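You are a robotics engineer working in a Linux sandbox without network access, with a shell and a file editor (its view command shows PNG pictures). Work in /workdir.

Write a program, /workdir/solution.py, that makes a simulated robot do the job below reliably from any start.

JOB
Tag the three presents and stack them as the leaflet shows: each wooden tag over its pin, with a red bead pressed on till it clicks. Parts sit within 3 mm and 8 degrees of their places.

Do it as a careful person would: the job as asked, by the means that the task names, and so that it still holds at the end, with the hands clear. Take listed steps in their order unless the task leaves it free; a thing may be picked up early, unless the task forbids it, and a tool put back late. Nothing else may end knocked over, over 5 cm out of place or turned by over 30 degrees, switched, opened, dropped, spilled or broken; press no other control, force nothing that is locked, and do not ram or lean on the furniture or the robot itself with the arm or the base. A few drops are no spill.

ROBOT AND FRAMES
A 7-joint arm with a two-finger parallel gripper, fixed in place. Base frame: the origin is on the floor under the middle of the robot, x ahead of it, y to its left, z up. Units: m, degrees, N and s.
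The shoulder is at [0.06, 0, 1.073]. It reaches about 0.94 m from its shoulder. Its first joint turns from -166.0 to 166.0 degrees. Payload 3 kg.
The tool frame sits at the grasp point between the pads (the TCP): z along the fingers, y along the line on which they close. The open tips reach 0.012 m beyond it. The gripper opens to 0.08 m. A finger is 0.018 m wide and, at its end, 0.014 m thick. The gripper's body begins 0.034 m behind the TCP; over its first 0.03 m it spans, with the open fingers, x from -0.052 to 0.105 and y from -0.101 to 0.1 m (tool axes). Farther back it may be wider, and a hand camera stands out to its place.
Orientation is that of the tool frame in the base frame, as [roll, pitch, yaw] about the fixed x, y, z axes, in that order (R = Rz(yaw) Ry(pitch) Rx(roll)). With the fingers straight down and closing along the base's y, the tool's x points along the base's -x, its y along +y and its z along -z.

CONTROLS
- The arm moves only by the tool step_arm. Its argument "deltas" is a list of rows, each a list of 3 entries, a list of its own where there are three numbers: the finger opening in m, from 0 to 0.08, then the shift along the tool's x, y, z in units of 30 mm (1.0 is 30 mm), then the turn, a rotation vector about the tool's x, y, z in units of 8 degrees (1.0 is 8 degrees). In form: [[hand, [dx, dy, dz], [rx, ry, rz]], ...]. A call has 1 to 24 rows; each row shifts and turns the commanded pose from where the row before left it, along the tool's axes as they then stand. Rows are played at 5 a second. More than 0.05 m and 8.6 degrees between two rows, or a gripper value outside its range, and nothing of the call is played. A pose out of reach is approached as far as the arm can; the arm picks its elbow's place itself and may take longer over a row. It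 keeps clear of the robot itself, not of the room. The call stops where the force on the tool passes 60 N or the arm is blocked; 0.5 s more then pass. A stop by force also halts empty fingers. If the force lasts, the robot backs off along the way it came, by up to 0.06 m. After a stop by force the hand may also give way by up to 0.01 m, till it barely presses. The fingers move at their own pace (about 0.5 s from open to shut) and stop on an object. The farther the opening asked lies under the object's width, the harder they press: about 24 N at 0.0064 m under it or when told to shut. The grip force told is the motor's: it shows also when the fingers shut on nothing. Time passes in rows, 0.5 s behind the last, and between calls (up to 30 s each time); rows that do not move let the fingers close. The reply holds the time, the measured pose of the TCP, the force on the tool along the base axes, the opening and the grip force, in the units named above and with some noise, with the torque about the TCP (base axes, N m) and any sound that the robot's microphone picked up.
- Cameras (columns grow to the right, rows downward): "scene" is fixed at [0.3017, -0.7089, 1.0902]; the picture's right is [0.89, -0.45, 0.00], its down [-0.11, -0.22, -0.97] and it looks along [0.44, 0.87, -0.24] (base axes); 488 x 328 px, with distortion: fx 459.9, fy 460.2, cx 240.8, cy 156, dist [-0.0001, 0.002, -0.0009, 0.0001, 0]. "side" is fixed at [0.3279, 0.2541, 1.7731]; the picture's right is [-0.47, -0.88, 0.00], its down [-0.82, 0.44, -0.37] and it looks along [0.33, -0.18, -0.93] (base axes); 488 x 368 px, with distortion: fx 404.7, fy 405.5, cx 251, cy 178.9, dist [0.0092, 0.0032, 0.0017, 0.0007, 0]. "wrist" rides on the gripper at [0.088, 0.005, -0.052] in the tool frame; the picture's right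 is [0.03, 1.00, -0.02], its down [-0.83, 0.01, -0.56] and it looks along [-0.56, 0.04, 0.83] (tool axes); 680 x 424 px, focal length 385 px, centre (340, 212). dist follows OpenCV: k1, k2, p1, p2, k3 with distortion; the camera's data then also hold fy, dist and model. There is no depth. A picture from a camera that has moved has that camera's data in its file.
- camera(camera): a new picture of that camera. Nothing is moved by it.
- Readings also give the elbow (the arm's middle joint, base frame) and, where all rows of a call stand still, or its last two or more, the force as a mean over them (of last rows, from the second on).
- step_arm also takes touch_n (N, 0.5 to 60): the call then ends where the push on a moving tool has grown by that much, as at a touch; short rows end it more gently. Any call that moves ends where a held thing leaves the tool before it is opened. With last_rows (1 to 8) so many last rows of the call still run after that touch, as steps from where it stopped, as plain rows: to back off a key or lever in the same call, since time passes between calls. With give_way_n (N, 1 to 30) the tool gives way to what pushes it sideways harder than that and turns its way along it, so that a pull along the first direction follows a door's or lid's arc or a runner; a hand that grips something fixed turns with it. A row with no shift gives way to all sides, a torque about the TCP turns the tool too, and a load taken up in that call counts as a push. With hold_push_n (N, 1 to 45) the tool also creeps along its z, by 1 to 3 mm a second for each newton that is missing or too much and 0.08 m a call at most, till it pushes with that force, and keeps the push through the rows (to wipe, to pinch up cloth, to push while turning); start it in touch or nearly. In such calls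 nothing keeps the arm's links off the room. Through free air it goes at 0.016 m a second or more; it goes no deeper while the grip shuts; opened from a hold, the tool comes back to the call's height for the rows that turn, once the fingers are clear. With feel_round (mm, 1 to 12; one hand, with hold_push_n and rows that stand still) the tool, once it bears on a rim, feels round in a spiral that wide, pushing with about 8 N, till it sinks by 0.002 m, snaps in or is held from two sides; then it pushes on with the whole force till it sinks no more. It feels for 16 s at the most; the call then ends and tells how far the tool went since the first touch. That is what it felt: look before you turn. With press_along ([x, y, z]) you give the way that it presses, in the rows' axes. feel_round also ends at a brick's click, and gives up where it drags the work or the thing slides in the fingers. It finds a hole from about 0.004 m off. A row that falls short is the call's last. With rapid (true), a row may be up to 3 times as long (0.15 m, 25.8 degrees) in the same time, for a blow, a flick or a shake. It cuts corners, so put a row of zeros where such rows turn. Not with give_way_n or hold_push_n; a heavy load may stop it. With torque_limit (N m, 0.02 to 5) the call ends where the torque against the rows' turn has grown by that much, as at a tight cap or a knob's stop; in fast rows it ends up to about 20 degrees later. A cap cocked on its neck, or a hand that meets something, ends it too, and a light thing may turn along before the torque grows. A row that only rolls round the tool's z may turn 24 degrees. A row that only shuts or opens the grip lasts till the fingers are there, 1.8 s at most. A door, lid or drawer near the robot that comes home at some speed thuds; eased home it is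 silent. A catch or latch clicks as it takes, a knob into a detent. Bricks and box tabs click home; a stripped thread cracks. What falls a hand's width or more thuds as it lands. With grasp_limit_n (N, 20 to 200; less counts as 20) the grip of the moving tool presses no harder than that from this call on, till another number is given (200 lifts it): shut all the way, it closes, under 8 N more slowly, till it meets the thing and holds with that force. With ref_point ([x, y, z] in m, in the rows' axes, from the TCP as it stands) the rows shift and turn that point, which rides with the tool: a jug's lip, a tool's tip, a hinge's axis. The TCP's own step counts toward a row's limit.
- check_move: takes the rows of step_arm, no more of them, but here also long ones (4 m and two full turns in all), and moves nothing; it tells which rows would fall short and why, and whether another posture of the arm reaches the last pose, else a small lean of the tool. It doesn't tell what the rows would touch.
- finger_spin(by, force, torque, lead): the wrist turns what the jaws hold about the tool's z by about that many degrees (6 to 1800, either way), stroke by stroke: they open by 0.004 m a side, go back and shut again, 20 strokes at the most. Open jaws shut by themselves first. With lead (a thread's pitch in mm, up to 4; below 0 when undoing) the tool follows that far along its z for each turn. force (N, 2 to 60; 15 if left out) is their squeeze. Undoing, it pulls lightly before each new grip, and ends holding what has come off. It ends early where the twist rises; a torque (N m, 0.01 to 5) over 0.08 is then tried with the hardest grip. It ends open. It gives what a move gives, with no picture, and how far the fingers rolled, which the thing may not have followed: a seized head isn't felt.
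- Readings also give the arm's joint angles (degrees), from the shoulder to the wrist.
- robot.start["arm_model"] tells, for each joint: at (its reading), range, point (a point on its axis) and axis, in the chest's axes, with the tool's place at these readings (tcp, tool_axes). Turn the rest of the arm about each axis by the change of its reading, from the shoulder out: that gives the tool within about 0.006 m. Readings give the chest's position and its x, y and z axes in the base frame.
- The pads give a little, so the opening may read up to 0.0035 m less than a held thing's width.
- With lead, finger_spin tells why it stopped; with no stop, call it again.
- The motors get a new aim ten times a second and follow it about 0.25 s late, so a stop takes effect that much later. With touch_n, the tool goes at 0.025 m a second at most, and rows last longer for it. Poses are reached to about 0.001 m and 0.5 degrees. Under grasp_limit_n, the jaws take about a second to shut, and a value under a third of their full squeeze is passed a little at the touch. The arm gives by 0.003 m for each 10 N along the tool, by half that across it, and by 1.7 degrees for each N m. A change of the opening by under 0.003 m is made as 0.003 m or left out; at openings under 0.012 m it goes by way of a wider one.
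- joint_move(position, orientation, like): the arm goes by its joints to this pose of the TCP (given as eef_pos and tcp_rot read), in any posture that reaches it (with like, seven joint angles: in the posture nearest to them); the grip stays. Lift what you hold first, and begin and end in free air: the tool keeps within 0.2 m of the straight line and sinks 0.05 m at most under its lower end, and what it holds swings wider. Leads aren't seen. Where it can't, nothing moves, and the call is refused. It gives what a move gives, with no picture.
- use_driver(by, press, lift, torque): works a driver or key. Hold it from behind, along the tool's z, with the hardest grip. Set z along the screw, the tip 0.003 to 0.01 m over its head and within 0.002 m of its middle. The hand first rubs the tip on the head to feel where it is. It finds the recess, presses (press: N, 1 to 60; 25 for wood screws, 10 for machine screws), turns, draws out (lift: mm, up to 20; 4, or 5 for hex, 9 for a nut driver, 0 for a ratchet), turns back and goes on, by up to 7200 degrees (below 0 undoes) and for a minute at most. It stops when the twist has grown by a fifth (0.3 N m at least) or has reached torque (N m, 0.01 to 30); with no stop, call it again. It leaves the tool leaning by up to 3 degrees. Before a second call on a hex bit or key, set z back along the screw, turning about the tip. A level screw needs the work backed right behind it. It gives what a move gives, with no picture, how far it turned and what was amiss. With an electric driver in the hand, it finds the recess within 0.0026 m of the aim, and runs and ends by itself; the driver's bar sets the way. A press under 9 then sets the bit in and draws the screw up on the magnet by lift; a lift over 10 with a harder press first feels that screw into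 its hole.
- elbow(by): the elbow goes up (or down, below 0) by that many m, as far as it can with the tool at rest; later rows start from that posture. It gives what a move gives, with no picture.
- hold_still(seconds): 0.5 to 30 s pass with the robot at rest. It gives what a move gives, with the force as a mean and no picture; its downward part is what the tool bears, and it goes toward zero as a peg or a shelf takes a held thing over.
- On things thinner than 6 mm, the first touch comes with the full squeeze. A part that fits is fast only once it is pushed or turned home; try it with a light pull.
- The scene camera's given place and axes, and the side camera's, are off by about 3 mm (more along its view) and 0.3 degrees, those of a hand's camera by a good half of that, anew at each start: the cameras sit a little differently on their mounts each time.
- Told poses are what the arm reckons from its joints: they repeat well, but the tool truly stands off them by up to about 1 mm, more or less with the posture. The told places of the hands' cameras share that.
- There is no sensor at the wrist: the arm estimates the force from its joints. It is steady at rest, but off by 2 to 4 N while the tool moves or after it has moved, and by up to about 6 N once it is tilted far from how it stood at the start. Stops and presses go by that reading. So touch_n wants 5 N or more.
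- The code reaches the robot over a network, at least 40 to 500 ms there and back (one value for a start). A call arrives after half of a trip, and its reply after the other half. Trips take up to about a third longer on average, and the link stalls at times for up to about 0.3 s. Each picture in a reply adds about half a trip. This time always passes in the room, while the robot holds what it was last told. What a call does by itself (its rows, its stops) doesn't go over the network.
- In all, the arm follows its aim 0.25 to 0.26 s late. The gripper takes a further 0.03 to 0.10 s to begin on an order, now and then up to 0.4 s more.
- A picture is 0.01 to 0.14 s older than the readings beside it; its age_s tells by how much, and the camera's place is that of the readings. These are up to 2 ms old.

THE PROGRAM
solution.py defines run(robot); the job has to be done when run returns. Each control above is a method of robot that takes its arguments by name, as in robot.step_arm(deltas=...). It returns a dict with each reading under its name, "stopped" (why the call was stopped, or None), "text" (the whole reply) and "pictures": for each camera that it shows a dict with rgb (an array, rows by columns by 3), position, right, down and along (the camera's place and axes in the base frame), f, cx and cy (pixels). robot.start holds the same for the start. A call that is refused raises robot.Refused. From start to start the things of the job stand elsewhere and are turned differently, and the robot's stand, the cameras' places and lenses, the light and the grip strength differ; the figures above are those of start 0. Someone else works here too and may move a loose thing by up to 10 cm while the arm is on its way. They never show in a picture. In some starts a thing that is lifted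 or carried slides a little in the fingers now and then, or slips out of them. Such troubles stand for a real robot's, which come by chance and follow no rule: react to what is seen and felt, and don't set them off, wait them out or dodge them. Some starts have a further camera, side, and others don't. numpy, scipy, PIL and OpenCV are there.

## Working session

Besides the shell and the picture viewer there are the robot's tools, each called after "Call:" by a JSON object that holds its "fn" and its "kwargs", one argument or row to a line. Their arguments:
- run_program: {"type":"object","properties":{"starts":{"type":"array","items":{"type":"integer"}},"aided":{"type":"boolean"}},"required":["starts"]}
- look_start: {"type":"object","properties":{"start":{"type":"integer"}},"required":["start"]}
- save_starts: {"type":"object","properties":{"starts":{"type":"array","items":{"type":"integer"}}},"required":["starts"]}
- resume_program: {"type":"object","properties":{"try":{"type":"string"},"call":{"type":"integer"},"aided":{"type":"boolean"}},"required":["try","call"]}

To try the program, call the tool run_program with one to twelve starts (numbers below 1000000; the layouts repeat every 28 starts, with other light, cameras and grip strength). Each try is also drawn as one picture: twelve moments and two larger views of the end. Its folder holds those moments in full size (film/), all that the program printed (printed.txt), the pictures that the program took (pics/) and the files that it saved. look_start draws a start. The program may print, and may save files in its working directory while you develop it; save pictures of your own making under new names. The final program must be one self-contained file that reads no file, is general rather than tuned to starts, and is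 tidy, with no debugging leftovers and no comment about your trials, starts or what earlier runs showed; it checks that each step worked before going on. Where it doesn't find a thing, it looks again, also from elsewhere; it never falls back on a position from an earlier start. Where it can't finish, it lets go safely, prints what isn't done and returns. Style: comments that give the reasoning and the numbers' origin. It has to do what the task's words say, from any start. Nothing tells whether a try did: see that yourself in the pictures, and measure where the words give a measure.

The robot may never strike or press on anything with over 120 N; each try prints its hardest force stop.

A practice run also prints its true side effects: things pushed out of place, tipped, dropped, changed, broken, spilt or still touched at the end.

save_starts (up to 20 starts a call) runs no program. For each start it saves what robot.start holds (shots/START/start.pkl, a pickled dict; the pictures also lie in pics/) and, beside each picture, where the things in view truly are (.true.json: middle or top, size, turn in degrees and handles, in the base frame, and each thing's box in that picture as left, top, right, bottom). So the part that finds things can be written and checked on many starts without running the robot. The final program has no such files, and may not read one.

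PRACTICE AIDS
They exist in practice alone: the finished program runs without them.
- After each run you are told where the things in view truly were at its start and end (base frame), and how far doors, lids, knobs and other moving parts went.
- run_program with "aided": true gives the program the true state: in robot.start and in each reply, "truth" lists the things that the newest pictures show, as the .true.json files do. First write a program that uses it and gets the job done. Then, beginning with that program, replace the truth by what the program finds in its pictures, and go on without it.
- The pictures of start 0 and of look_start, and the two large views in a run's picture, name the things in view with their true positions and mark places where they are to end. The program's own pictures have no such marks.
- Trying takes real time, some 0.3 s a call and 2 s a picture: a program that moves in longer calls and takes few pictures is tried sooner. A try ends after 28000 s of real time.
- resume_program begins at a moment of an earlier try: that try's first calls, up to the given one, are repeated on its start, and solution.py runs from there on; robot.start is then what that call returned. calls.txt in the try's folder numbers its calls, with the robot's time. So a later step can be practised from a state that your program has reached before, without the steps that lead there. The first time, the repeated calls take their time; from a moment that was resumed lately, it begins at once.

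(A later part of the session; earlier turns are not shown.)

```bash
cd /workdir/dev; ls; wc -l p/*; grep -n "def pinches" -A60 p/*.py | head -150
```

```text
ba.py
ba2.py
ba3.py
base0.py
base1.py
beads.pkl
bore0.py
bore1.py
bore2.py
bores.pkl
bq.sh
builds
bv.py
cal007.pkl
cal012.pkl
cov.py
dbg.py
dbg0.py
dims.py
drift.py
drift2.py
drop.py
drop_stat.py
e1.py
e10.py
e11.py
e12.py
e13.py
e14.py
e15.py
e16.py
e17.py
e18.py
e19.py
e2.py
e20.py
e21.py
e22.py
e23.py
e24.py
e25.py
e3.py
e4.py
e5.py
e6.py
e7.py
e8.py
e9.py
ed.py
ev.sh
fg.py
fin.sh
flp.py
fq.sh
fs.py
fs2.py
fs3.py
hand_set.py
hc.py
hset.py
inhand.pkl
inhand_gt.pkl
lay.py
leaf.py
leaf2.py
lf.py
lg.sh
lint.py
ll.sh
log.txt
lq.sh
mc2.py
mc3.py
mc4.py
mk.sh
mkbeads.py
mkd.sh
mkr.py
mkset.py
mv.py
mv2.py
nf.py
nf2.py
nf3.py
ns.py
offplan.py
old
op2.py
out.py
p
pch.py
pin.py
plan.py
pq.py
prs.py
pv.py
q1.py
reg.py
rep.py
res.py
room.py
scenes.pkl
slides.py
st.py
sv.py
swv.py
t1.py
t10.py
t11.py
t12.py
t13.py
t14.py
t2.py
t3.py
t4.py
t5.py
t6.py
t7.py
t8.py
t9.py
tagims.pkl
tagmask.pkl
tags.py
tags2.py
tags3.py
tb.py
tb2.py
tb3.py
tb4.py
td.py
th.py
tt.py
tt2.py
tt3.py
tt4.py
util.py
vis.py
x1.py
z.py
    15 p/00_doc.py
   123 p/10_geom.py
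   122 p/15_hand.py
    78 p/20_outlines.py
   409 p/30_vision.py
   263 p/40_view.py
   110 p/50_arm.py
   341 p/60_scene.py
   665 p/70_job.py
  2126 total
p/30_vision.py:228:    def pinches(self):
p/30_vision.py-229-        """Cost, middle, width and heading of all the ways in which the pads meet its outline with
p/30_vision.py-230-        their middles, and so right across from each other."""
p/30_vision.py-231-        found = []
p/30_vision.py-232-        for heading in range(0, 180, 5):
p/30_vision.py-233-            along, across, _ = (self.points @ rot(UP * heading)).T
p/30_vision.py-234-            for place in np.arange(along.min() + 2, along.max() - 2, 1.5):
p/30_vision.py-235-                line, middle, pad = (across[np.abs(along - place) < half] for half in (1, 3, 12))
p/30_vision.py-236-                width = np.ptp(pad)
p/30_vision.py-237-                if width > 6 and width - np.ptp(middle) < 1:
p/30_vision.py-238-                    point = (place, (pad.min() + pad.max()) / 2, -self.THICKNESS)
p/30_vision.py-239-                    found.append((3 + (width - np.ptp(line)) / 2,
p/30_vision.py-240-                                  rot(UP * heading) @ point * self.mm, width * self.mm, heading))
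p/30_vision.py-241-        distinct = []
p/30_vision.py-242-        for pinch in sorted(found, key=lambda pinch: pinch[0]):
p/30_vision.py-243-            if all(norm(pinch[1] - point) > 6 * MM or 15 < abs(pinch[3] - heading) < 165
p/30_vision.py-244-                   for _, point, _, heading in distinct):
p/30_vision.py-245-                distinct.append(pinch)
p/30_vision.py-246-        return distinct
p/30_vision.py-247-
p/30_vision.py-248-    def relay_grasps(self):
p/30_vision.py-249-        grasps, face_down = [], tilt_of(self.frame) > 90
p/30_vision.py-250-        handles = [(rank / 3, *self.section(y), 90) for rank, y in enumerate(self.handles)]
p/30_vision.py-251-        for cost, point, width, heading in handles + self.pinches():
p/30_vision.py-252-            spot = pose(point + UP * self.THICKNESS * self.mm * face_down,
p/30_vision.py-253-                        rot(UP * heading) @ rot((180 * face_down, 0, 0)))
p/30_vision.py-254-            grasps += moved(spot, grasps_at(UP * 0.6 * MM, width, (0, 180), (10, 15), 3 + cost,
p/30_vision.py-255-                                            shifts=(4,), kind="flat"))
p/30_vision.py-256-        return self.righting(grasps)
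p/30_vision.py-257-
p/30_vision.py-258-    def set_down(self, held):
p/30_vision.py-259-        # A tag that lies on its face is taken by one end and stood on the other, past the
p/30_vision.py-260-        # upright, so that it falls on its back. Held otherwise, it stays on its face for now.
p/30_vision.py-261-        tilt = super().set_down(held)
p/30_vision.py-262-        return tilt if tilt_of(tilt) < 83 else super().set_down(self.flip() @ held) @ self.flip()
p/30_vision.py-263-
p/30_vision.py-264-    def flip(self):
p/30_vision.py-265-        return pose(-UP * self.THICKNESS * self.mm, rot((0, 180, 0)))
p/30_vision.py-266-
p/30_vision.py-267-    def straddles(self):
p/30_vision.py-268-        """Ways to set the fingers loosely round it, best as far as can be from its hole."""
p/30_vision.py-269-        return [grasp for y in (self.low[1] + 1, self.low[1] - 3, -40)
p/30_vision.py-270-                for point, width in [self.section(y)]
p/30_vision.py-271-                for grasp in grasps_at(point + UP * 0.6 * MM, width, (-90, 90), (10, 20),
p/30_vision.py-272-                                       abs(y - self.low[1]) / 20, kind="flat")]
p/30_vision.py-273-
p/30_vision.py-274-    def touches(self):
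p/30_vision.py-275-        """Ways to put the shut fingertips on it, best on its middle."""
p/30_vision.py-276-        middle = (self.low + self.high) / 2
p/30_vision.py-277-        return moved(inv(self.frame), [
p/30_vision.py-278-            touch._replace(opening=0.0) for along in (0, -12, 12, -24, 24)
p/30_vision.py-279-            for touch in grasps_at(self.at(middle + (0, along, 0)) + UP * 2 * MM, 0.0,
p/30_vision.py-280-                                   range(0, 360, 20), (20, 40), abs(along) / 12)])
p/30_vision.py-281-
p/30_vision.py-282-    @staticmethod
p/30_vision.py-283-    def colours_fit(wood, _):
p/30_vision.py-284-        return wood[0] > 1.1 * wood[2]
p/30_vision.py-285-
p/30_vision.py-286-
p/30_vision.py-287-class Nutcracker(Tag):
p/30_vision.py-288-    """Its outline is the same from behind, but the slot in its right shoulder is 0.65 mm higher."""
```

```bash
cd /workdir/dev; cat p/00_doc.py p/10_geom.py p/15_hand.py; sed -n 1,230p p/30_vision.py
```

```text
"""Stack and tag three presents as the leaflet shows.

The leaflet's steps are taken in their order:
  1. The brown present is the base; every other place is reckoned from it.
  2. The green and the starry present go on top of it.
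  3. A wooden tag goes over the pin of each present.
  4. A red bead goes on each pin and is pressed till its click is heard.

Things are found with the wrist camera, by fitting models of their edges to its pictures. The
kit's size, the table's height and the camera's mounting are measured anew in each run. A part
is measured again just before it is gripped, in the fingers, over its place and after it has been
let go. If that or the fingers' opening shows that it has been moved or has slipped, it is looked
for and its step is begun again.
"""

import collections
import contextlib
import itertools

import cv2
import numpy as np
from scipy import fft, ndimage
from scipy.spatial.transform import Rotation

MM = 0.001
UP = np.array([0.0, 0.0, 1.0])


# ---------------------------------------------------------------- geometry
# Poses are 4 x 4 matrices; lengths are in m and angles in degrees.

def pose(position=(0, 0, 0), rotation=None):
    result = np.eye(4)
    result[:3, 3] = position
    if rotation is not None:
        result[:3, :3] = rotation
    return result


def rot(vector):
    """The matrix of a rotation vector given in degrees."""
    return cv2.Rodrigues(np.radians(np.asarray(vector, float)))[0]


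def rot_vector(matrix):
    return Rotation.from_matrix(matrix[:3, :3]).as_rotvec(degrees=True)


def inv(frame):
    return pose(-frame[:3, :3].T @ frame[:3, 3], frame[:3, :3].T)


def apply(frame, points):
    return np.asarray(points) @ frame[:3, :3].T + frame[:3, 3]


def shifted(frame, shift):
    return pose(frame[:3, 3] + shift, frame[:3, :3])


def level_pose(position, yaw):
    return pose(position, rot(UP * yaw))


def yaw_of(frame):
    return np.degrees(np.arctan2(frame[1, 0] - frame[0, 1], frame[0, 0] + frame[1, 1]))


def tilt_of(frame):
    return np.degrees(np.arccos(np.clip(frame[2, 2], -1, 1)))


def turn_between(a, b):
    """The rotation vector of the shortest turn from one direction to another."""
    axis = np.cross(a, b)
    return unit(axis) * np.degrees(np.arctan2(norm(axis), a @ b))


def levelled(frame):
    """The pose turned just so far that one of its axes stands plumb."""
    highest = max([*frame[:3, :3].T, *-frame[:3, :3].T], key=lambda axis: axis[2])
    return pose(frame[:3, 3], rot(turn_between(highest, UP)) @ frame[:3, :3])


def wrap(angle):
    return (angle + 180) % 360 - 180


def norm(vectors):
    return np.linalg.norm(vectors, axis=-1)


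def unit(vectors):
    return vectors / np.maximum(norm(vectors), 1e-12)[..., None]


def apart(a, b):
    """Distance and angle between two poses."""
    return norm(a[:3, 3] - b[:3, 3]), norm(rot_vector(inv(a) @ b))


class Block:
    """A box in space: it stands for a thing that hides others or may be hit."""

    def __init__(self, frame, low, high):
        low, high = np.minimum(low, high), np.maximum(low, high)
        self.frame = frame @ pose((low + high) / 2)
        self.half = (high - low) / 2
        # The upright box round it is what the hand has to stay above.
        x, y, _ = max(frame[:3, :3].T * self.half[:, None], key=lambda edge: norm(edge[:2]))
        self.upright = inv(level_pose(self.frame[:3, 3], np.degrees(np.arctan2(y, x))))
        self.extent = np.abs(self.upright[:3, :3] @ frame[:3, :3]) @ self.half
        self.top = self.frame[2, 3] + self.extent[2]

    def beside(self, points):
        """How far outside the points lie as seen from above (below 0: inside)."""
        return (np.abs(apply(self.upright, points)) - self.extent)[..., :2].max(-1)

    def hides(self, eye, points):
        local = inv(self.frame)
        start = apply(local, eye)
        ray = apply(local, points) - start + 1e-12
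        a, b = (-self.half - start) / ray, (self.half - start) / ray
        enter, leave = np.minimum(a, b).max(-1), np.maximum(a, b).min(-1)
        return (enter < leave) & (enter < 1) & (leave > 0)

    def surface(self, spacing):
        ticks = [np.linspace(-1, 1, int(np.ceil(2 * half / spacing)) + 1) for half in self.half]
        grid = np.stack(np.meshgrid(*ticks), -1).reshape(-1, 3)
        return apply(self.frame, grid[np.abs(grid).max(1) == 1] * self.half)


def clearance(points, blocks, margin):
    """How far the points could sink till they meet a block, each widened by `margin`."""
    return min((points[block.beside(points) < margin, 2].min(initial=np.inf) - block.top
                for block in blocks), default=np.inf)


# ---------------------------------------------------------------- the hand

SHOULDER = np.array([0.06, 0.0, 1.073])
FINGERS_DOWN = np.diag([-1.0, 1.0, -1.0])
TIP = 12 * MM               # how far the fingertips reach beyond the TCP
WIDE = 0.08                 # the gripper's full opening

# Boxes in the tool frame, in mm, from the robot's data and from pictures of the hand:
# palm, housing, rear box, camera with its bracket, and flange.
HAND_BOXES = (((-22, -101, -50), (22, 101, -34)), ((-31, -101, -100), (31, 101, -50)),
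              ((-52, -16, -100), (-28, 16, -45)), ((60, -22, -100), (112, 22, -45)),
              ((-50, -50, -250), (50, 50, -100)))
HAND_POINTS = np.vstack([Block(np.eye(4), *np.array(box) * MM).surface(10 * MM)
                         for box in HAND_BOXES])
# A finger, from its pad's face: the tip, and the shank that slants outward above it.
FINGER_BOXES = (((-9, 0, -8), (9, 14, 12)), ((-11, 0, -16), (11, 21, -9)),
                ((-11, 0, -34), (11, 26, -16)))


def finger_blocks(tool, opening, grow=0):
    grown = np.array(FINGER_BOXES) + np.array([[-1, -0.3, -1], [1, 1, 1]]) * grow
    return [Block(tool @ pose((0, side * opening / 2, 0)), *box * (1, side, 1) * MM)
            for side in (-1, 1) for box in grown]


FINGER_POINTS = np.vstack([Block(np.eye(4), *np.array(box) * MM).surface(5 * MM)
                           for box in FINGER_BOXES])


def finger_points(opening):
    one = FINGER_POINTS + (0, opening / 2, 0)
    return np.vstack([one, one * (1, -1, 1)])


def azimuth(point):
    return np.degrees(np.arctan2(point[1] - SHOULDER[1], point[0] - SHOULDER[0]))


def radius_of(point):
    return norm((point - SHOULDER)[..., :2])


def outward(point):
    return unit((point - SHOULDER) * (1, 1, 0))


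def polar(angle, radius, height):
    return SHOULDER * (1, 1, 0) + rot(UP * angle) @ (radius, 0, height)


def hand_pose(position, heading, lean=(0, 0, 0)):
    """Fingers down and the camera looking toward `heading`, then turned by `lean`."""
    return pose(position, rot(lean) @ rot(UP * heading) @ FINGERS_DOWN)


def lean_of(tool):
    return turn_between(-UP, tool[:3, 2])


TWIST_MIDDLE = 45           # the last joint's range is 164 degrees to each side of this


def twist_of(tool, near=TWIST_MIDDLE):
    """The hand's heading against the arm's direction, counted within 180 degrees of `near`."""
    heading = yaw_of(rot(-lean_of(tool)) @ tool[:3, :3] @ FINGERS_DOWN)
    return near + wrap(heading - azimuth(tool[:3, 3]) - near)


def wrist_of(tool):
    """The wrist's centre: by the arm model, 207 mm behind the TCP and 88 mm off its axis."""
    axis = tool[:3, 2]
    flange = tool[:3, 3] - 0.207 * axis
    away = flange - SHOULDER
    return flange - 0.088 * unit(away - axis * (away @ axis))


def spare_reach(tool):
    """What is left of the 719 mm from the shoulder to the wrist of the stretched arm."""
    return 0.719 - norm(wrist_of(tool) - SHOULDER)


def lies_low(tool):
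    """Whether the hand leans by over 50 degrees, so that the wrist comes down to the table."""
    return tool[2, 2] > -0.63


def can_lean(tool):
    """A low hand has to point to the arm's left, where the forearm's bulge comes uppermost."""
    left = np.cross(UP, outward(tool[:3, 3]))
    return not lies_low(tool) or (tool[:3, 2] @ left > 0.75 and tool[2, 2] < 0.05)


# `pose` is the tool in the part's frame before the fingers shut, `held` the same once they have
# pushed the part to their middle. `kind` is "sides", "pin", or "flat" for a tag with no room
# under its edges. `cost` only ranks choices; one unit is a lean of 12 degrees.
Grasp = collections.namedtuple("Grasp", "cost pose held width opening kind")


def both_ways(values):
    return sorted({0, *values, *np.negative(values)})


def moved(frame, grasps):
    return [grasp._replace(pose=frame @ grasp.pose, held=frame @ grasp.held) for grasp in grasps]


def grasps_at(point, width, headings, pitches, cost=0.0, rolls=(), shifts=(), kind="sides"):
    """Ways to grip with the fingers' lowest corner at `point`. Upright, centred and wide open is
    best; leaning gains reach, and a narrow opening or a shift (mm) avoids a neighbour."""
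    for heading, pitch in itertools.product(headings, both_ways(pitches)):
        slant = np.radians(abs(pitch))
        upright = hand_pose(point + UP * (TIP * np.cos(slant) + 9 * MM * np.sin(slant)), heading)
        # Only near their lowest corner do leaning tips catch a flat thing's edge.
        ahead = np.sign(pitch) * (6 * MM - TIP * slant) if kind == "flat" else 0
        pitched = upright @ pose((ahead, 0, 0), rot((0, pitch, 0)))
        yield Grasp(cost + abs(pitch) / 12 + 1, pitched, pitched, width, width + 9 * MM, kind)
        for roll, shift in itertools.product(both_ways(rolls), both_ways(shifts)):
            held = pitched @ pose(rotation=rot((roll, 0, 0)))
            yield Grasp(cost + abs(pitch) / 12 + abs(roll) / 4 + abs(shift) / 6,
                        held @ pose((0, shift * MM, 0)), held, width, width + 20 * MM, kind)


# ---------------------------------------------------------------- the parts

class Part:
    """A thing of the job: the edges by which it is known, and where it was last seen.

    Its measures are nominal mm, of which each is `mm` metres long in this kit.
    An edge sample has a point, a tangent and a direction across the edge. If it
    is `signed`, the colour mix `channel` falls in that direction; else any
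    contrast will do. `faces` are the two normals that decide whether it shows.

    Each KIND has its STEP and YAWS, the grid of a search, fine enough for its marks; its
    MIN_SCORE, the share of edges that have to match; and its TOLERANCE (sideways, in height,
    in angle), which leaves room for the error of measuring within the job's 3 mm and 8 degrees.
    """
    base = None                 # the part that it is to sit on
    seat = np.zeros(3)          # where on that
    placed = False              # whether it has been seen there,
    clicked = False             # and whether it is fast there
    tumbled = False             # whether it may lie any way up, for all that its outline shows
    SLACK = 20, 20, 20, 10, 10, 10      # how freely a fit may shift (mm) and turn it
    SURE_SCORE = 0.85           # from this share of matched edges on, no better fit is sought
    MIN_COUNT = 20              # so many edge samples show that it is where it was expected
    CANDIDATES = 4              # how many likely places a search examines
    PLAIN = False               # whether `channel` falls across all its edges, seen blurred
    DROP = 0                    # from how high it may be let go when it is turned over
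    OTHER_RESTS = []            # the turns from upright with which it may lie after a fall
    TURNS = [(0, 0, 0)]         # the ways in which it may be turned when it is put in place

    def __init__(self, name, low, high, channel):
        self.name = name
        self.low, self.high = np.array(low, float), np.array(high, float)
        self.channel = np.array(channel, np.float32)
        self.mm = 0.96 * MM     # kits come a few percent under nominal; this is measured later
        self.frame = None
        self.misses = []        # the holds with which it has failed to come up
        self.samples = []

    def add_edge(self, a, b, across, faces, signed, spacing, radius=0.0):
        count = max(1, round(norm(b - a) / spacing))
        for share in (np.arange(count) + 0.5) / count:
            self.samples.append((a + (b - a) * share, unit(b - a), across, *faces, signed, radius))

    def add_loop(self, corners, spacing):
        corners = np.c_[corners, np.zeros(len(corners))]
        for a, b in zip(corners, np.roll(corners, -1, 0)):
            self.add_edge(a, b, unit(np.cross(b - a, UP)), (UP, UP), True, spacing)

    def finish(self, inset, outset):
        (self.points, self.tangents, self.across, self.face_a, self.face_b,
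         self.signed, self.radius) = (np.array(column) for column in zip(*self.samples))
        self.patches = -inset, outset       # how far across its edges colours are sampled

    def edges(self, eye):
        """Point, tangent, way across and signedness of the edges seen from `eye`."""
        sight = unit(eye - self.points)
        a, b = (sight * self.face_a).sum(1), (sight * self.face_b).sum(1)
        # Marks need a face that isn't seen edge-on; a rounded edge counts only as outline.
        shown = np.where(self.signed, a > 0.25, a * b < 0)
        out = unit(np.cross(self.tangents, sight))
        out *= np.sign((out * self.across).sum(1))[:, None]
        points = self.points + out * self.radius[:, None]
        return points[shown], self.tangents[shown], self.across[shown], self.signed[shown]

    @staticmethod
    def likeness(profile):
        """A weight for each place in the lines of colours that are sampled across its edges."""
        return 1

    def at(self, points):
        return apply(self.frame, np.asarray(points) * self.mm)

    def middle(self):
        return self.at((self.low + self.high) / 2)

    def body(self):
        return Block(self.frame, self.low * self.mm, self.high * self.mm)

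    def blocks(self):
        return [self.body()]

    def righting(self, grasps):
        """The grasps, with the tilt at which they would leave it in their cost."""
        return [grasp._replace(cost=grasp.cost + tilt_of(self.set_down(grasp.held)) / 8)
                for grasp in grasps if grasp.opening <= WIDE]

    def set_down(self, held):
        """Its least tilt, over an edge of its foot, at which the hand clears the ground."""
        corners = Block(np.eye(4), self.low * self.mm, self.high * self.mm).surface(1)
        for lean in range(0, 95, 5):
            turn = rot(-unit(lean_of(held)) * lean)
            if lies_low(turn @ held[:3, :3]):       # the 20 cm wide palm then has to lie level
                jaws = turn @ held[:3, 1]
                turn = rot(turn_between(jaws, jaws * (1, 1, 0))) @ turn
            edge = min(corners, key=lambda corner: turn[2] @ corner)
            tilt = pose(edge, turn) @ pose(-edge)
            tool = tilt @ held
            drop = max(0, edge[2] + 3 * MM - apply(tool, HAND_POINTS)[:, 2].min())
            # A low hand is eased by 25 degrees, from which every part still falls upright.
            eased = drop <= self.DROP and lean >= 25 and tool[2, 2] < 0.05
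            if eased if lies_low(tool) else not drop:
                break
        return shifted(tilt, UP * drop)

    def goal(self, turn=(0, 0, 0)):
        return self.base.frame @ pose(self.seat * self.mm, rot(turn))

    def goals(self):
        return [self.goal(turn) for turn in self.TURNS]

    def error(self, point=(0, 0, 0)):
        """How far a point of it is from its goal: sideways, in height, and the part's angle."""
        shift = apply(inv(self.goal()), self.at(point)) - np.multiply(point, self.mm)
        return np.array([norm(shift[:2]), abs(shift[2]), apart(self.goal(), self.frame)[1]])

    def in_place(self, lenience=1.0):
        return all(self.error((self.low + self.high) / 2) < np.array(self.TOLERANCE) * lenience)


class Present(Part):
    """A box with a pin where its two ribbons cross; its origin is the middle of its top."""
    KIND = "present"
    HEIGHT, ROUNDING, PIN_HEIGHT, RIBBON = 45.0, 2.2, 12.6, 7.6     # from pictures of the kit
    STEP, YAWS, MIN_SCORE = 2.2 * MM, range(0, 360, 4), 0.62
    TOLERANCE = 1.6 * MM, 2 * MM, 2.5
    OTHER_RESTS = [(0, 90, 0), (0, -90, 0), (90, 0, 0), (-90, 0, 0)]

    def __init__(self, name, size, pin, channel, colours_fit):
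        half = np.array([size[0], size[1], self.HEIGHT]) / 2
        middle = -UP * half[2]
        super().__init__(name, middle - half, middle + half, channel)
        self.pin = np.array([*pin, 0.0])
        self.colours_fit = colours_fit
        axes = np.eye(3)
        for i, j, si, sj in itertools.product(range(3), range(3), (-1, 1), (-1, 1)):
            if i == j:
                continue
            k = 3 - i - j
            face, side, run = si * axes[i], sj * axes[j], axes[k] * (half[k] - 2)
            if i < j:
                core = middle + face * (half[i] - self.ROUNDING) + side * (half[j] - self.ROUNDING)
                self.add_edge(core - run, core + run, unit(face + side), (face, side),
                              False, 3.0, self.ROUNDING)
            if j < 2 and face[2] >= 0:
                ribbon = self.RIBBON if i == 2 else self.RIBBON - 0.5
                line = middle + face * (half[i] + 0.1) + axes[j] * pin[j] + side * ribbon / 2
                stretches = [(-run, run)]
                if i == 2:
                    gap = self.RIBBON / 2 + 1
                    stretches = [(-run, axes[k] * (pin[k] - gap)), (axes[k] * (pin[k] + gap), run)]
                for a, b in stretches:
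                    self.add_edge(line + a, line + b, side, (face, face), True, 2.0)
        for side in np.array([(0.8, 0.6, 0), (-0.8, -0.6, 0)]):
            self.add_edge(self.pin + 2 * UP, self.pin + 10 * UP, side, (UP, -UP), False, 2.0, 1.4)
        self.finish(4, 5)

    def blocks(self):
        low, high = self.pin - (2, 2, 0), self.pin + (2, 2, self.PIN_HEIGHT)
        return [self.body(), Block(self.frame, low * self.mm, high * self.mm)]

    def grasps(self):
        # With the tips 20 mm deep, the shanks stay above a neighbour of the same height.
        return [grasp for along in (0, -20, 20, -40, 40)
                for grasp in grasps_at(np.array([0, along, -20]) * MM, 2 * self.high[0] * self.mm,
                                       (-90, 90), (10, 20, 30, 40), abs(along) / 25, rolls=(7, 14))]

    def pin_grasps(self, height=1.5, width=3, pitches=(15, 25, 35, 45)):
        return list(grasps_at(self.pin * self.mm + UP * height * MM, width * self.mm,
                              range(0, 360, 15), pitches, 8.0, kind="pin"))

    def relay_grasps(self):
        """The grasps with which it can at least be laid elsewhere."""
        grasps = self.grasps() + self.pin_grasps()
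        if tilt_of(self.frame) > 45:
            # From square across its pin, the hand rights a present that lies on its side.
            # Taken by top and bottom, it at least comes to lie where the pin is free.
            grasps += self.pin_grasps(3, pitches=(60, 75, 90))
            for side, along in itertools.product((-1, 1), (0, -30, 30)):
                middle = np.array([side * self.high[0], along, -self.HEIGHT / 2]) * self.mm
                across = grasps_at(-UP * 15 * MM, self.HEIGHT * self.mm, (-90, 90), (20, 40), 20)
                grasps += moved(pose(middle, rot((0, side * 90, 0))), across)
        return grasps


class Tag(Part):
    """A flat cut-out; its origin is the middle of its hole, on the upper face."""
    KIND = "tag"
    THICKNESS = 3.1             # from pictures of the kit
    PLAIN = True
    OTHER_RESTS = [(0, 180, 0)]
    DROP = 35 * MM              # a hand that lies level can't bring it lower
    STEP, YAWS, MIN_SCORE, SURE_SCORE = 1.1 * MM, range(0, 360, 4), 0.72, 0.95
    TOLERANCE = 1.9 * MM, 2 * MM, 4.5       # the hole has 1 mm of play round the pin,
    # with which it also goes on a little askew.
    TURNS = [(0, 0, 0), (5, 0, 0), (-5, 0, 0), (0, 3, 0), (0, -3, 0), (0, 6, 0), (0, -6, 0)]

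    def __init__(self, name, outlines, handles):
        loops = [np.array(loop.split(), float).reshape(-1, 2) / 10 for loop in outlines.split(";")]
        super().__init__(name, [*loops[0].min(0), -self.THICKNESS], [*loops[0].max(0), 0],
                         (1.0, 0.0, -0.6))
        self.outline, self.handles = loops[0], handles
        self.bead = None        # the one that is to keep it on its pin
        for loop in loops:
            self.add_loop(loop, 1.0)
        self.finish(0.8, 1.5)

    def edges(self, eye):
        # The cut sides are burnt black, so a side that faces the eye is always darker than
        # the top. Behind the other edges there may be anything.
        points = self.points - UP * self.THICKNESS * (eye[2] < 0)
        return points, self.tangents, self.across, (unit(eye - points) * self.across).sum(1) > 0.1

    def section(self, y):
        """Middle and width, in m, of what the 18 mm wide pads meet at a `y` of its outline."""
        x = self.outline[np.abs(self.outline[:, 1] - y) < 9.5, 0]
        middle = np.array([(x.min() + x.max()) / 2, y, -self.THICKNESS])
        return middle * self.mm, np.ptp(x) * self.mm

    def grasps(self):
        # The camera goes on the hole's side, so that it sees hole and pin together.
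        grasps = []
        for rank, (point, width) in enumerate(map(self.section, self.handles)):
            grasps += grasps_at(point - UP * 3 * MM, width, (-90,), (10, 20, 30), rank / 5,
                                shifts=(2, 4, 6))
            grasps += grasps_at(point + UP * 0.6 * MM, width, (-90,), (5, 10), 3 + rank / 5,
                                kind="flat")
        return grasps

    def pinches(self):
        """Cost, middle, width and heading of all the ways in which the pads meet its outline with
        their middles, and so right across from each other."""
```

```bash
cd /workdir/dev; sed -n 1,340p p/70_job.py
```

```text
# ---------------------------------------------------------------- the job

RELEASE = 8 * MM            # how much wider than a part the fingers open to leave it
HOVER = 30 * MM             # the height of the last look before a grasp
TABLE = 0.75                # a table's usual height; it only aims the first pictures
PRESS_LIMIT = 52            # N: push fits take up to 42, and the arm stops itself at 60


class Setback(Exception):
    """A step hasn't worked; it is begun again with a new look."""


class Job:
    def __init__(self, robot):
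        self.robot = robot
        self.arm = Arm(robot)
        self.scene = Scene()
        self.held = None        # the part in the hand,
        self.hold = None        # the tool's pose in that part's frame,
        self.held_width = 0.0   # and the opening with which it was taken
        self.fallen = None      # a part that has slipped out and is yet to be found
        self.upset = False      # whether a setback may have moved things unseen

    # ------------------------------------------------------------ getting about

    def travel(self, target, opening=None):
        """Go up, over everything that is in the way, and down to `target`."""
        arm, scene = self.arm, self.scene
        load = scene.load_of(self.held) if self.held else []
        points = [HAND_POINTS, finger_points(arm.width), finger_points(opening or arm.width)]
        points += [apply(inv(arm.tool), part.body().surface(0.01)) for part in load]
        points, obstacles = np.vstack(points), scene.obstacles(load)
        path = arm.sweep(target)
        allowed = max(scene.trespass(path[0]), scene.trespass(target)) + 0.015
        heights = []
        for tool in path:
            height = tool[2, 3] + max(0, 0.01 - clearance(apply(tool, points), obstacles, 0.02))
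            if scene.trespass(tool) > allowed:      # the palm then passes over a bottle's height
                height = max(height, scene.board.frame[2, 3] + 0.25)
            heights.append(height)
        # Without dips, and up one step early, since the arm cuts corners.
        heights = ndimage.maximum_filter1d(heights, 3)
        heights = np.minimum(np.maximum.accumulate(heights),
                             np.maximum.accumulate(heights[::-1])[::-1])
        path = [shifted(tool, UP * (z - tool[2, 3])) for tool, z in zip(path, heights)]
        arm.aim = arm.tool
        if heights[0] > arm.tool[2, 3] + 0.02:
            self.check(arm.move(path[0]))
        if opening is not None:
            arm.opening = min(opening, WIDE)
        if clearance(apply(target, points), obstacles, 0.02) > 0.01:
            self.check(arm.move(*path, target, rest=1))
        else:
            self.check(arm.move(*path))
            self.check(arm.move(target, rest=1, touch_n=10))
        arm.lift_elbow()

    def check(self, stopped):
        """Follow the held part after a move; see that it is still there and the move complete."""
        part = self.held
        if part:
            self.scene.update(part, self.arm.tool @ inv(self.hold))
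            if stopped:
                self.arm.grip(0)
            if self.arm.width < self.held_width / 3:
                self.held, self.fallen, part.tumbled = None, part, isinstance(part, Bead)
                raise Setback(f"the {part.name} slipped out of the fingers")
        if stopped:
            raise Setback(f"the arm was stopped ({stopped})")

    def look_at(self, point, distance, heading):
        self.travel(self.arm.view_pose(point, distance, heading), None if self.held else WIDE)
        return self.arm.look()

    # ------------------------------------------------------------ finding things

    def overview(self, angle):
        """A picture of the table, over the whole depth of the arm's reach."""
        return self.look_at(polar(angle, 0.62, TABLE), 0.5, angle)

    def first_sight(self):
        """Find the brown present, beginning where the room's camera is pointed."""
        brown = self.scene.brown
        camera = self.robot.start["pictures"]["scene"]
        aim = min(range(-150, 151, 5), key=lambda angle: norm(
            np.cross(polar(angle, 0.65, TABLE + 0.1) - camera["position"], camera["along"])))
        for angle in aim + np.array([0, 25, -25, 50, -50, 80, -80, 110, -110, 145, -145]):
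            if abs(angle) < 160:
                view = self.overview(angle)
                table = level_pose(polar(angle, 0.66, TABLE), angle)
                guesses = search_part([view], brown, table, (0.3, 0.35))
                # With its size and the table's height unknown, it may seem 2 cm nearer or farther.
                guesses += [near for each in guesses[:2] for near in poses_near(view, brown, each)]
                fit = self.scene.best_fit(brown, view, guesses)
                # A third of its 700 edge samples must show; the leaflet's drawings stand aslant.
                if fit and fit.count > 250 and tilt_of(fit.frame) < 10:
                    brown.frame = fit.frame
                    return view
        raise Setback("the brown present is nowhere to be seen")

    def calibrate(self, views):
        """Fit the camera's mounting and the kit's size to pictures of the brown present."""
        brown = self.scene.brown
        # The first picture has told its direction; its distance goes with its size.
        eye, first, sizes = views[0].camera[:3, 3], brown.mm, []
        for scale in np.arange(0.92, 1.13, 0.02):
            brown.mm = first * scale
            guess = level_pose(eye + (brown.frame[:3, 3] - eye) * scale, yaw_of(brown.frame))
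            sizes.append((fit_part(views, brown, guess, (5, 5, 5, 1, 1, 2), (12, 8, 5)), brown.mm))
        fit, brown.mm = max(sizes, key=lambda size: size[0].score)
        fit = fit_part(views, brown, fit.frame, (20, 20, 20, 1, 1, 5),
                       (12, 10, 8, 5, 3, 3, 2, 2, 2, 2), calibrate=True)
        scores = [fit_part([view], brown, fit.frame, [0.001] * 6, (2,)).score for view in views]
        trace("calibrated", brown.mm * 1e3, self.arm.optics.correction[:3, 3] * 1e3, fit.frame, np.array(scores))
        if min(scores) < 0.45:
            brown.mm, self.arm.optics.correction = first, np.eye(4)
            raise Setback("the pictures of the brown present don't agree")
        brown.frame = fit.frame
        for part in (*self.scene.parts, self.scene.board):
            part.mm = brown.mm

    def touch_off(self):
        """Pictures can't tell how high the camera sits over the fingertips: feel it."""
        arm, brown = self.arm, self.scene.brown
        top = brown.frame[:3, 3]
        self.travel(hand_pose(top + UP * (TIP + 12 * MM), azimuth(top)), 0.0)
        arm.sink(28 * MM, 2 * MM, 6)
        error = arm.tool[2, 3] - TIP - top[2]
        arm.rise(HOVER)
        trace("touch", error * 1e3)
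        if abs(error) > 10 * MM:
            raise Setback("the brown present's top isn't where it was seen")
        arm.optics.correction = shifted(arm.optics.correction, -error * arm.mount[2, :3])
        brown.frame = level_pose(top + UP * error, yaw_of(brown.frame))

    def survey(self):
        """Find the brown present, gauge camera and kit by it, and then find all the rest."""
        self.scene = scene = Scene()
        brown, board = scene.brown, scene.board
        self.arm.optics.correction = np.eye(4)
        views = [self.first_sight()]
        top = brown.frame[:3, 3]
        angle = azimuth(top)
        side = np.copysign(20, azimuth(self.arm.tool[:3, 3]) - angle)
        views += [self.overview(angle + side), self.overview(angle - side)]
        # Near and far pictures tell the size; turning the hand tells where the camera sits.
        self.calibrate(views + [self.look_at(top, distance, angle + turn)
                                for distance, turn in ((0.2, -80), (0.3, 30), (0.24, 140))])
        self.touch_off()
        board.frame = level_pose(brown.at(UP * brown.low), angle - 90)      # a first guess
        self.take_stock(views)
        for part in scene.parts:
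            if part.frame is None:
                self.find(part)
        # The board's outline doesn't tell its ends apart; the tags lie at that with the fittings.
        if sum(apply(inv(board.frame), tag.middle())[0] for tag in scene.tags) < 0:
            board.frame = board.frame @ level_pose((0, 0, 0), 180)
        scene.home = board.frame

    def take_stock(self, views=None):
        """Find the board, which lies loose on the table, and then all that lies about on it."""
        scene, brown, board = self.scene, self.scene.brown, self.scene.board
        views = views or [self.overview(azimuth(board.middle()) + side) for side in (-20, 20)]
        table = shifted(board.frame, UP * board.low * board.mm)
        fits = [fit_part(views, board, guess, (20, 20, 0.001, 0.001, 0.001, 5),
                         (20, 12, 8, 5, 3, 2), scene.blocks())
                for guess in (board.frame, *search_part(views, board, table, (0.3, 0.25)))]
        fit = max(fits, key=lambda fit: fit.score)
        trace("board", [(round(f.score, 2), f.count) for f in fits], fit.frame)
        if fit.score < 0.3:
            raise Setback("the board isn't to be seen")
        loose = [part for part in scene.parts[1:] if not part.placed]
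        for part in loose:
            if part.frame is not None:
                scene.update(part, fit.frame @ inv(board.frame) @ part.frame)
        board.frame = fit.frame

        sightings = [(spot, self.look_at(spot, 0.38, azimuth(spot)))
                     for spot in board.at([(-240, 0, 0), (240, 0, 0)])]
        if not any(scene.measure(brown, view) for _, view in sightings[::-1]):
            self.find(brown)
        for part in [part for part in loose if part.frame is None
                     or not any(scene.measure(part, view) for _, view in sightings)]:
            fits = [scene.search(part, view, spot, 0.27, [board.frame[2, 3]])
                    for spot, view in sightings]
            if any(fits):
                best = max(filter(None, fits),
                           key=lambda fit: (scene.credit(fit.frame), fit.evidence))
                scene.update(part, best.frame)

    def find(self, part):
        """Look for a part round its last place, from several sides, then all over the board."""
        scene = self.scene
        spots = list(scene.board.at([(x, 0, 0) for x in (-330, -110, 110, 330)]))
        looks = [(spot, 0.36, turn) for turn in (0, 90) for spot in spots]
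        if part.frame is not None:
            last = np.r_[part.middle()[:2], scene.board.frame[2, 3] + 0.02]
            looks = [(last, 0.33, turn) for turn in (0, 90, 180, -90)] + looks
        for spot, distance, turn in looks:
            view = self.look_at(spot, distance, azimuth(spot) + turn)
            # A search bears 2 cm of error in height, so the stack's three storeys will do.
            levels = scene.board.frame[2, 3] + np.arange(3) * Present.HEIGHT * part.mm
            fit = scene.search(part, view, spot, 0.24, levels, part.OTHER_RESTS)
            if fit:
                known = part.frame
                scene.update(part, fit.frame)
                if self.sees(part, azimuth(spot) + turn + 35):  # a wrong pose fits one side only
                    return
                scene.update(part, known)
        raise Setback(f"the {part.name} is nowhere to be seen")

    def sees(self, part, heading):
        near = 0.3 if part is self.scene.brown else 0.2
        return self.scene.measure(part, self.look_at(part.middle(), near, heading))

    def locate(self, part, heading):
        if not self.sees(part, heading):
            self.find(part)

    # ------------------------------------------------------------ taking and leaving

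    def reach_for(self, part, grasp):
        """Bring the open fingers down round a part, after a last look from just above it."""
        arm, scene = self.arm, self.scene
        planned = part.frame @ grasp.pose
        top = part.frame[:3, 2] * (1 if tilt_of(part.frame) < 120 else -1)
        # A leaning part is approached aslant, if its neighbours allow.
        hover = max(unit(UP + top) * HOVER, UP * HOVER, key=lambda way:
                    min(5 * MM, scene.room_under(shifted(planned, way), [grasp.opening], part)))
        self.travel(shifted(planned, hover), grasp.opening)
        seen = scene.measure(part, arm.look())
        target = part.frame @ grasp.pose
        if not seen or apart(planned, target)[0] > 6 * MM:
            raise Setback(f"the {part.name} isn't where it was")
        self.check(arm.settle(shifted(target, hover), 1 * MM))
        down = shifted(arm.tool, hover * (target - arm.tool)[2, 3] / hover[2])
        if grasp.kind == "flat":
            # Only 3 mm of edge stand up, so the tips go down till they feel the ground.
            arm.move(down, shifted(down, -UP * 6 * MM), stride=4 * MM, touch_n=6)
            if arm.tool[2, 3] > target[2, 3] + 1.5 * MM:
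                raise Setback(f"the fingers met something at the {part.name}")
            if arm.tool[2, 3] < target[2, 3] - 2.5 * MM:    # they have to shut over what it lies on
                arm.settle(target, 1.5 * MM, above=0.3 * MM)
        else:
            self.check(arm.move(down, stride=4 * MM, touch_n=8))

    def seize(self, part, grasp):
        """Shut the fingers on a part; their opening has to agree with its width."""
        arm = self.arm
        self.reach_for(part, grasp)
        if grasp.kind == "flat":
            # Shut fast or fully, the tips may climb the low edge, which gives a hard jolt.
            arm.grip(grasp.width + 3 * MM)
            arm.grip(grasp.width - 2.5 * MM)
        else:
            arm.grip(0)
        # The pads give by up to 3.5 mm, and a tag may shift into a narrower hold.
        if not max(0.3 * grasp.width, grasp.width - 7 * MM) < arm.width < grasp.width + 5 * MM:
            arm.grip(grasp.opening)
            raise Setback(f"the fingers missed the {part.name}")

    def take(self, part, grasp):
        """Grip a part, lift it clear and see that it has come along."""
        self.seize(part, grasp)
        off = (inv(part.frame @ grasp.pose) @ self.arm.tool)[:3, 3] * (1, 0, 1)
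        self.held, self.hold, self.held_width = part, grasp.held @ pose(off), self.arm.width
        part.placed = False
        try:
            self.check(self.arm.rise(0.02))
            self.measure_held(self.arm.look())
        except Setback:
            part.misses.append(grasp.held)
            raise

    def measure_held(self, view):
        """See how the held part sits in the fingers, in which it may slide or swing."""
        self.check(None)
        part, before = self.held, self.hold
        seen = self.scene.measure(part, view, held=True)
        trace("hold change", self.hold @ inv(self.arm.tool) @ self.held.frame)
        self.hold = inv(part.frame) @ self.arm.tool
        if self.arm.opening > 0 and (not seen or apart(before, self.hold)[0] > 0.01):
            self.arm.grip(0)        # only now does the opening tell whether the fingers are empty
            self.check(None)
        # Glare and the fingers may hide a bead's outline; the opening vouches for it then.
        if not (seen or isinstance(part, Bead)):
            raise Setback(f"the {part.name} isn't seen in the fingers")

    def let_go(self):
        self.check(None)
        part, self.held = self.held, None
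        self.arm.grip(self.arm.width + RELEASE + 1 * MM)
        if part and tilt_of(part.frame) > 15:       # it needs room to tip over
            self.arm.move(self.arm.aim @ pose(-UP * HOVER), stride=0.01, touch_n=10)
        self.arm.rise(HOVER)

    def put_aside(self):
        """Leave the held part on a free piece of the board."""
        arm, scene, part, options = self.arm, self.scene, self.held, []
        # On a crowded board, a hand that lies low has to stay above the beads.
        for gap, lift in ((0.03, 0), (0.015, 0), (0.015, part.DROP / 2), (0.005, part.DROP)):
            held = shifted(part.set_down(self.hold) @ self.hold, UP * lift)
            place = scene.free_place(part, held, self.held_width, gap)
            if place is not None:
                options.append((place, place @ held))
                if scene.trespass(place @ held) < 0.02:
                    break
        if not options:
            raise Setback(f"there is no room on the board for the {part.name}")
        place, target = min(options, key=lambda option: scene.trespass(option[1]))
        trace("note aside", part.name, tilt_of(part.set_down(self.hold)), lean_of(target), twist_of(target))
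        self.travel(shifted(target, UP * 0.012))
        # A low hand stops short: it sags, and would drag the board along if it touched it.
        arm.sink(0.008 if lies_low(target) else 0.014, force=6)
        self.let_go()
        scene.update(part, place)

    def bring(self, gap):
        """Carry the held part to `gap` above its goal; gives the tool's pose at the goal.

        Part and base are measured in one picture, so that errors of arm and camera cancel.
        """
        part, scene, arm = self.held, self.scene, self.arm
        turn = None
        for _ in range(5):
            efforts = {each: scene.leaving_effort(part, part.goal(each), self.hold, self.held_width)
                       for each in part.TURNS}
            if turn is None or efforts[turn] > min(efforts.values()) + 1:
                turn = min(efforts, key=efforts.get)
            if efforts[turn] == np.inf:
                raise Setback(f"the {part.name} can't be put in place as it is held")
            planned = part.goal(turn) @ self.hold
            self.travel(shifted(planned, UP * gap))
            view = arm.look()
            self.measure_held(view)
            if not scene.confirm(part.base, view):
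                if isinstance(part, Present):       # in the hand, it hides too much for a search
                    raise Setback(f"the {part.base.name} isn't where it was")
                self.find(scene.brown)
                if part.base is not scene.brown:
```

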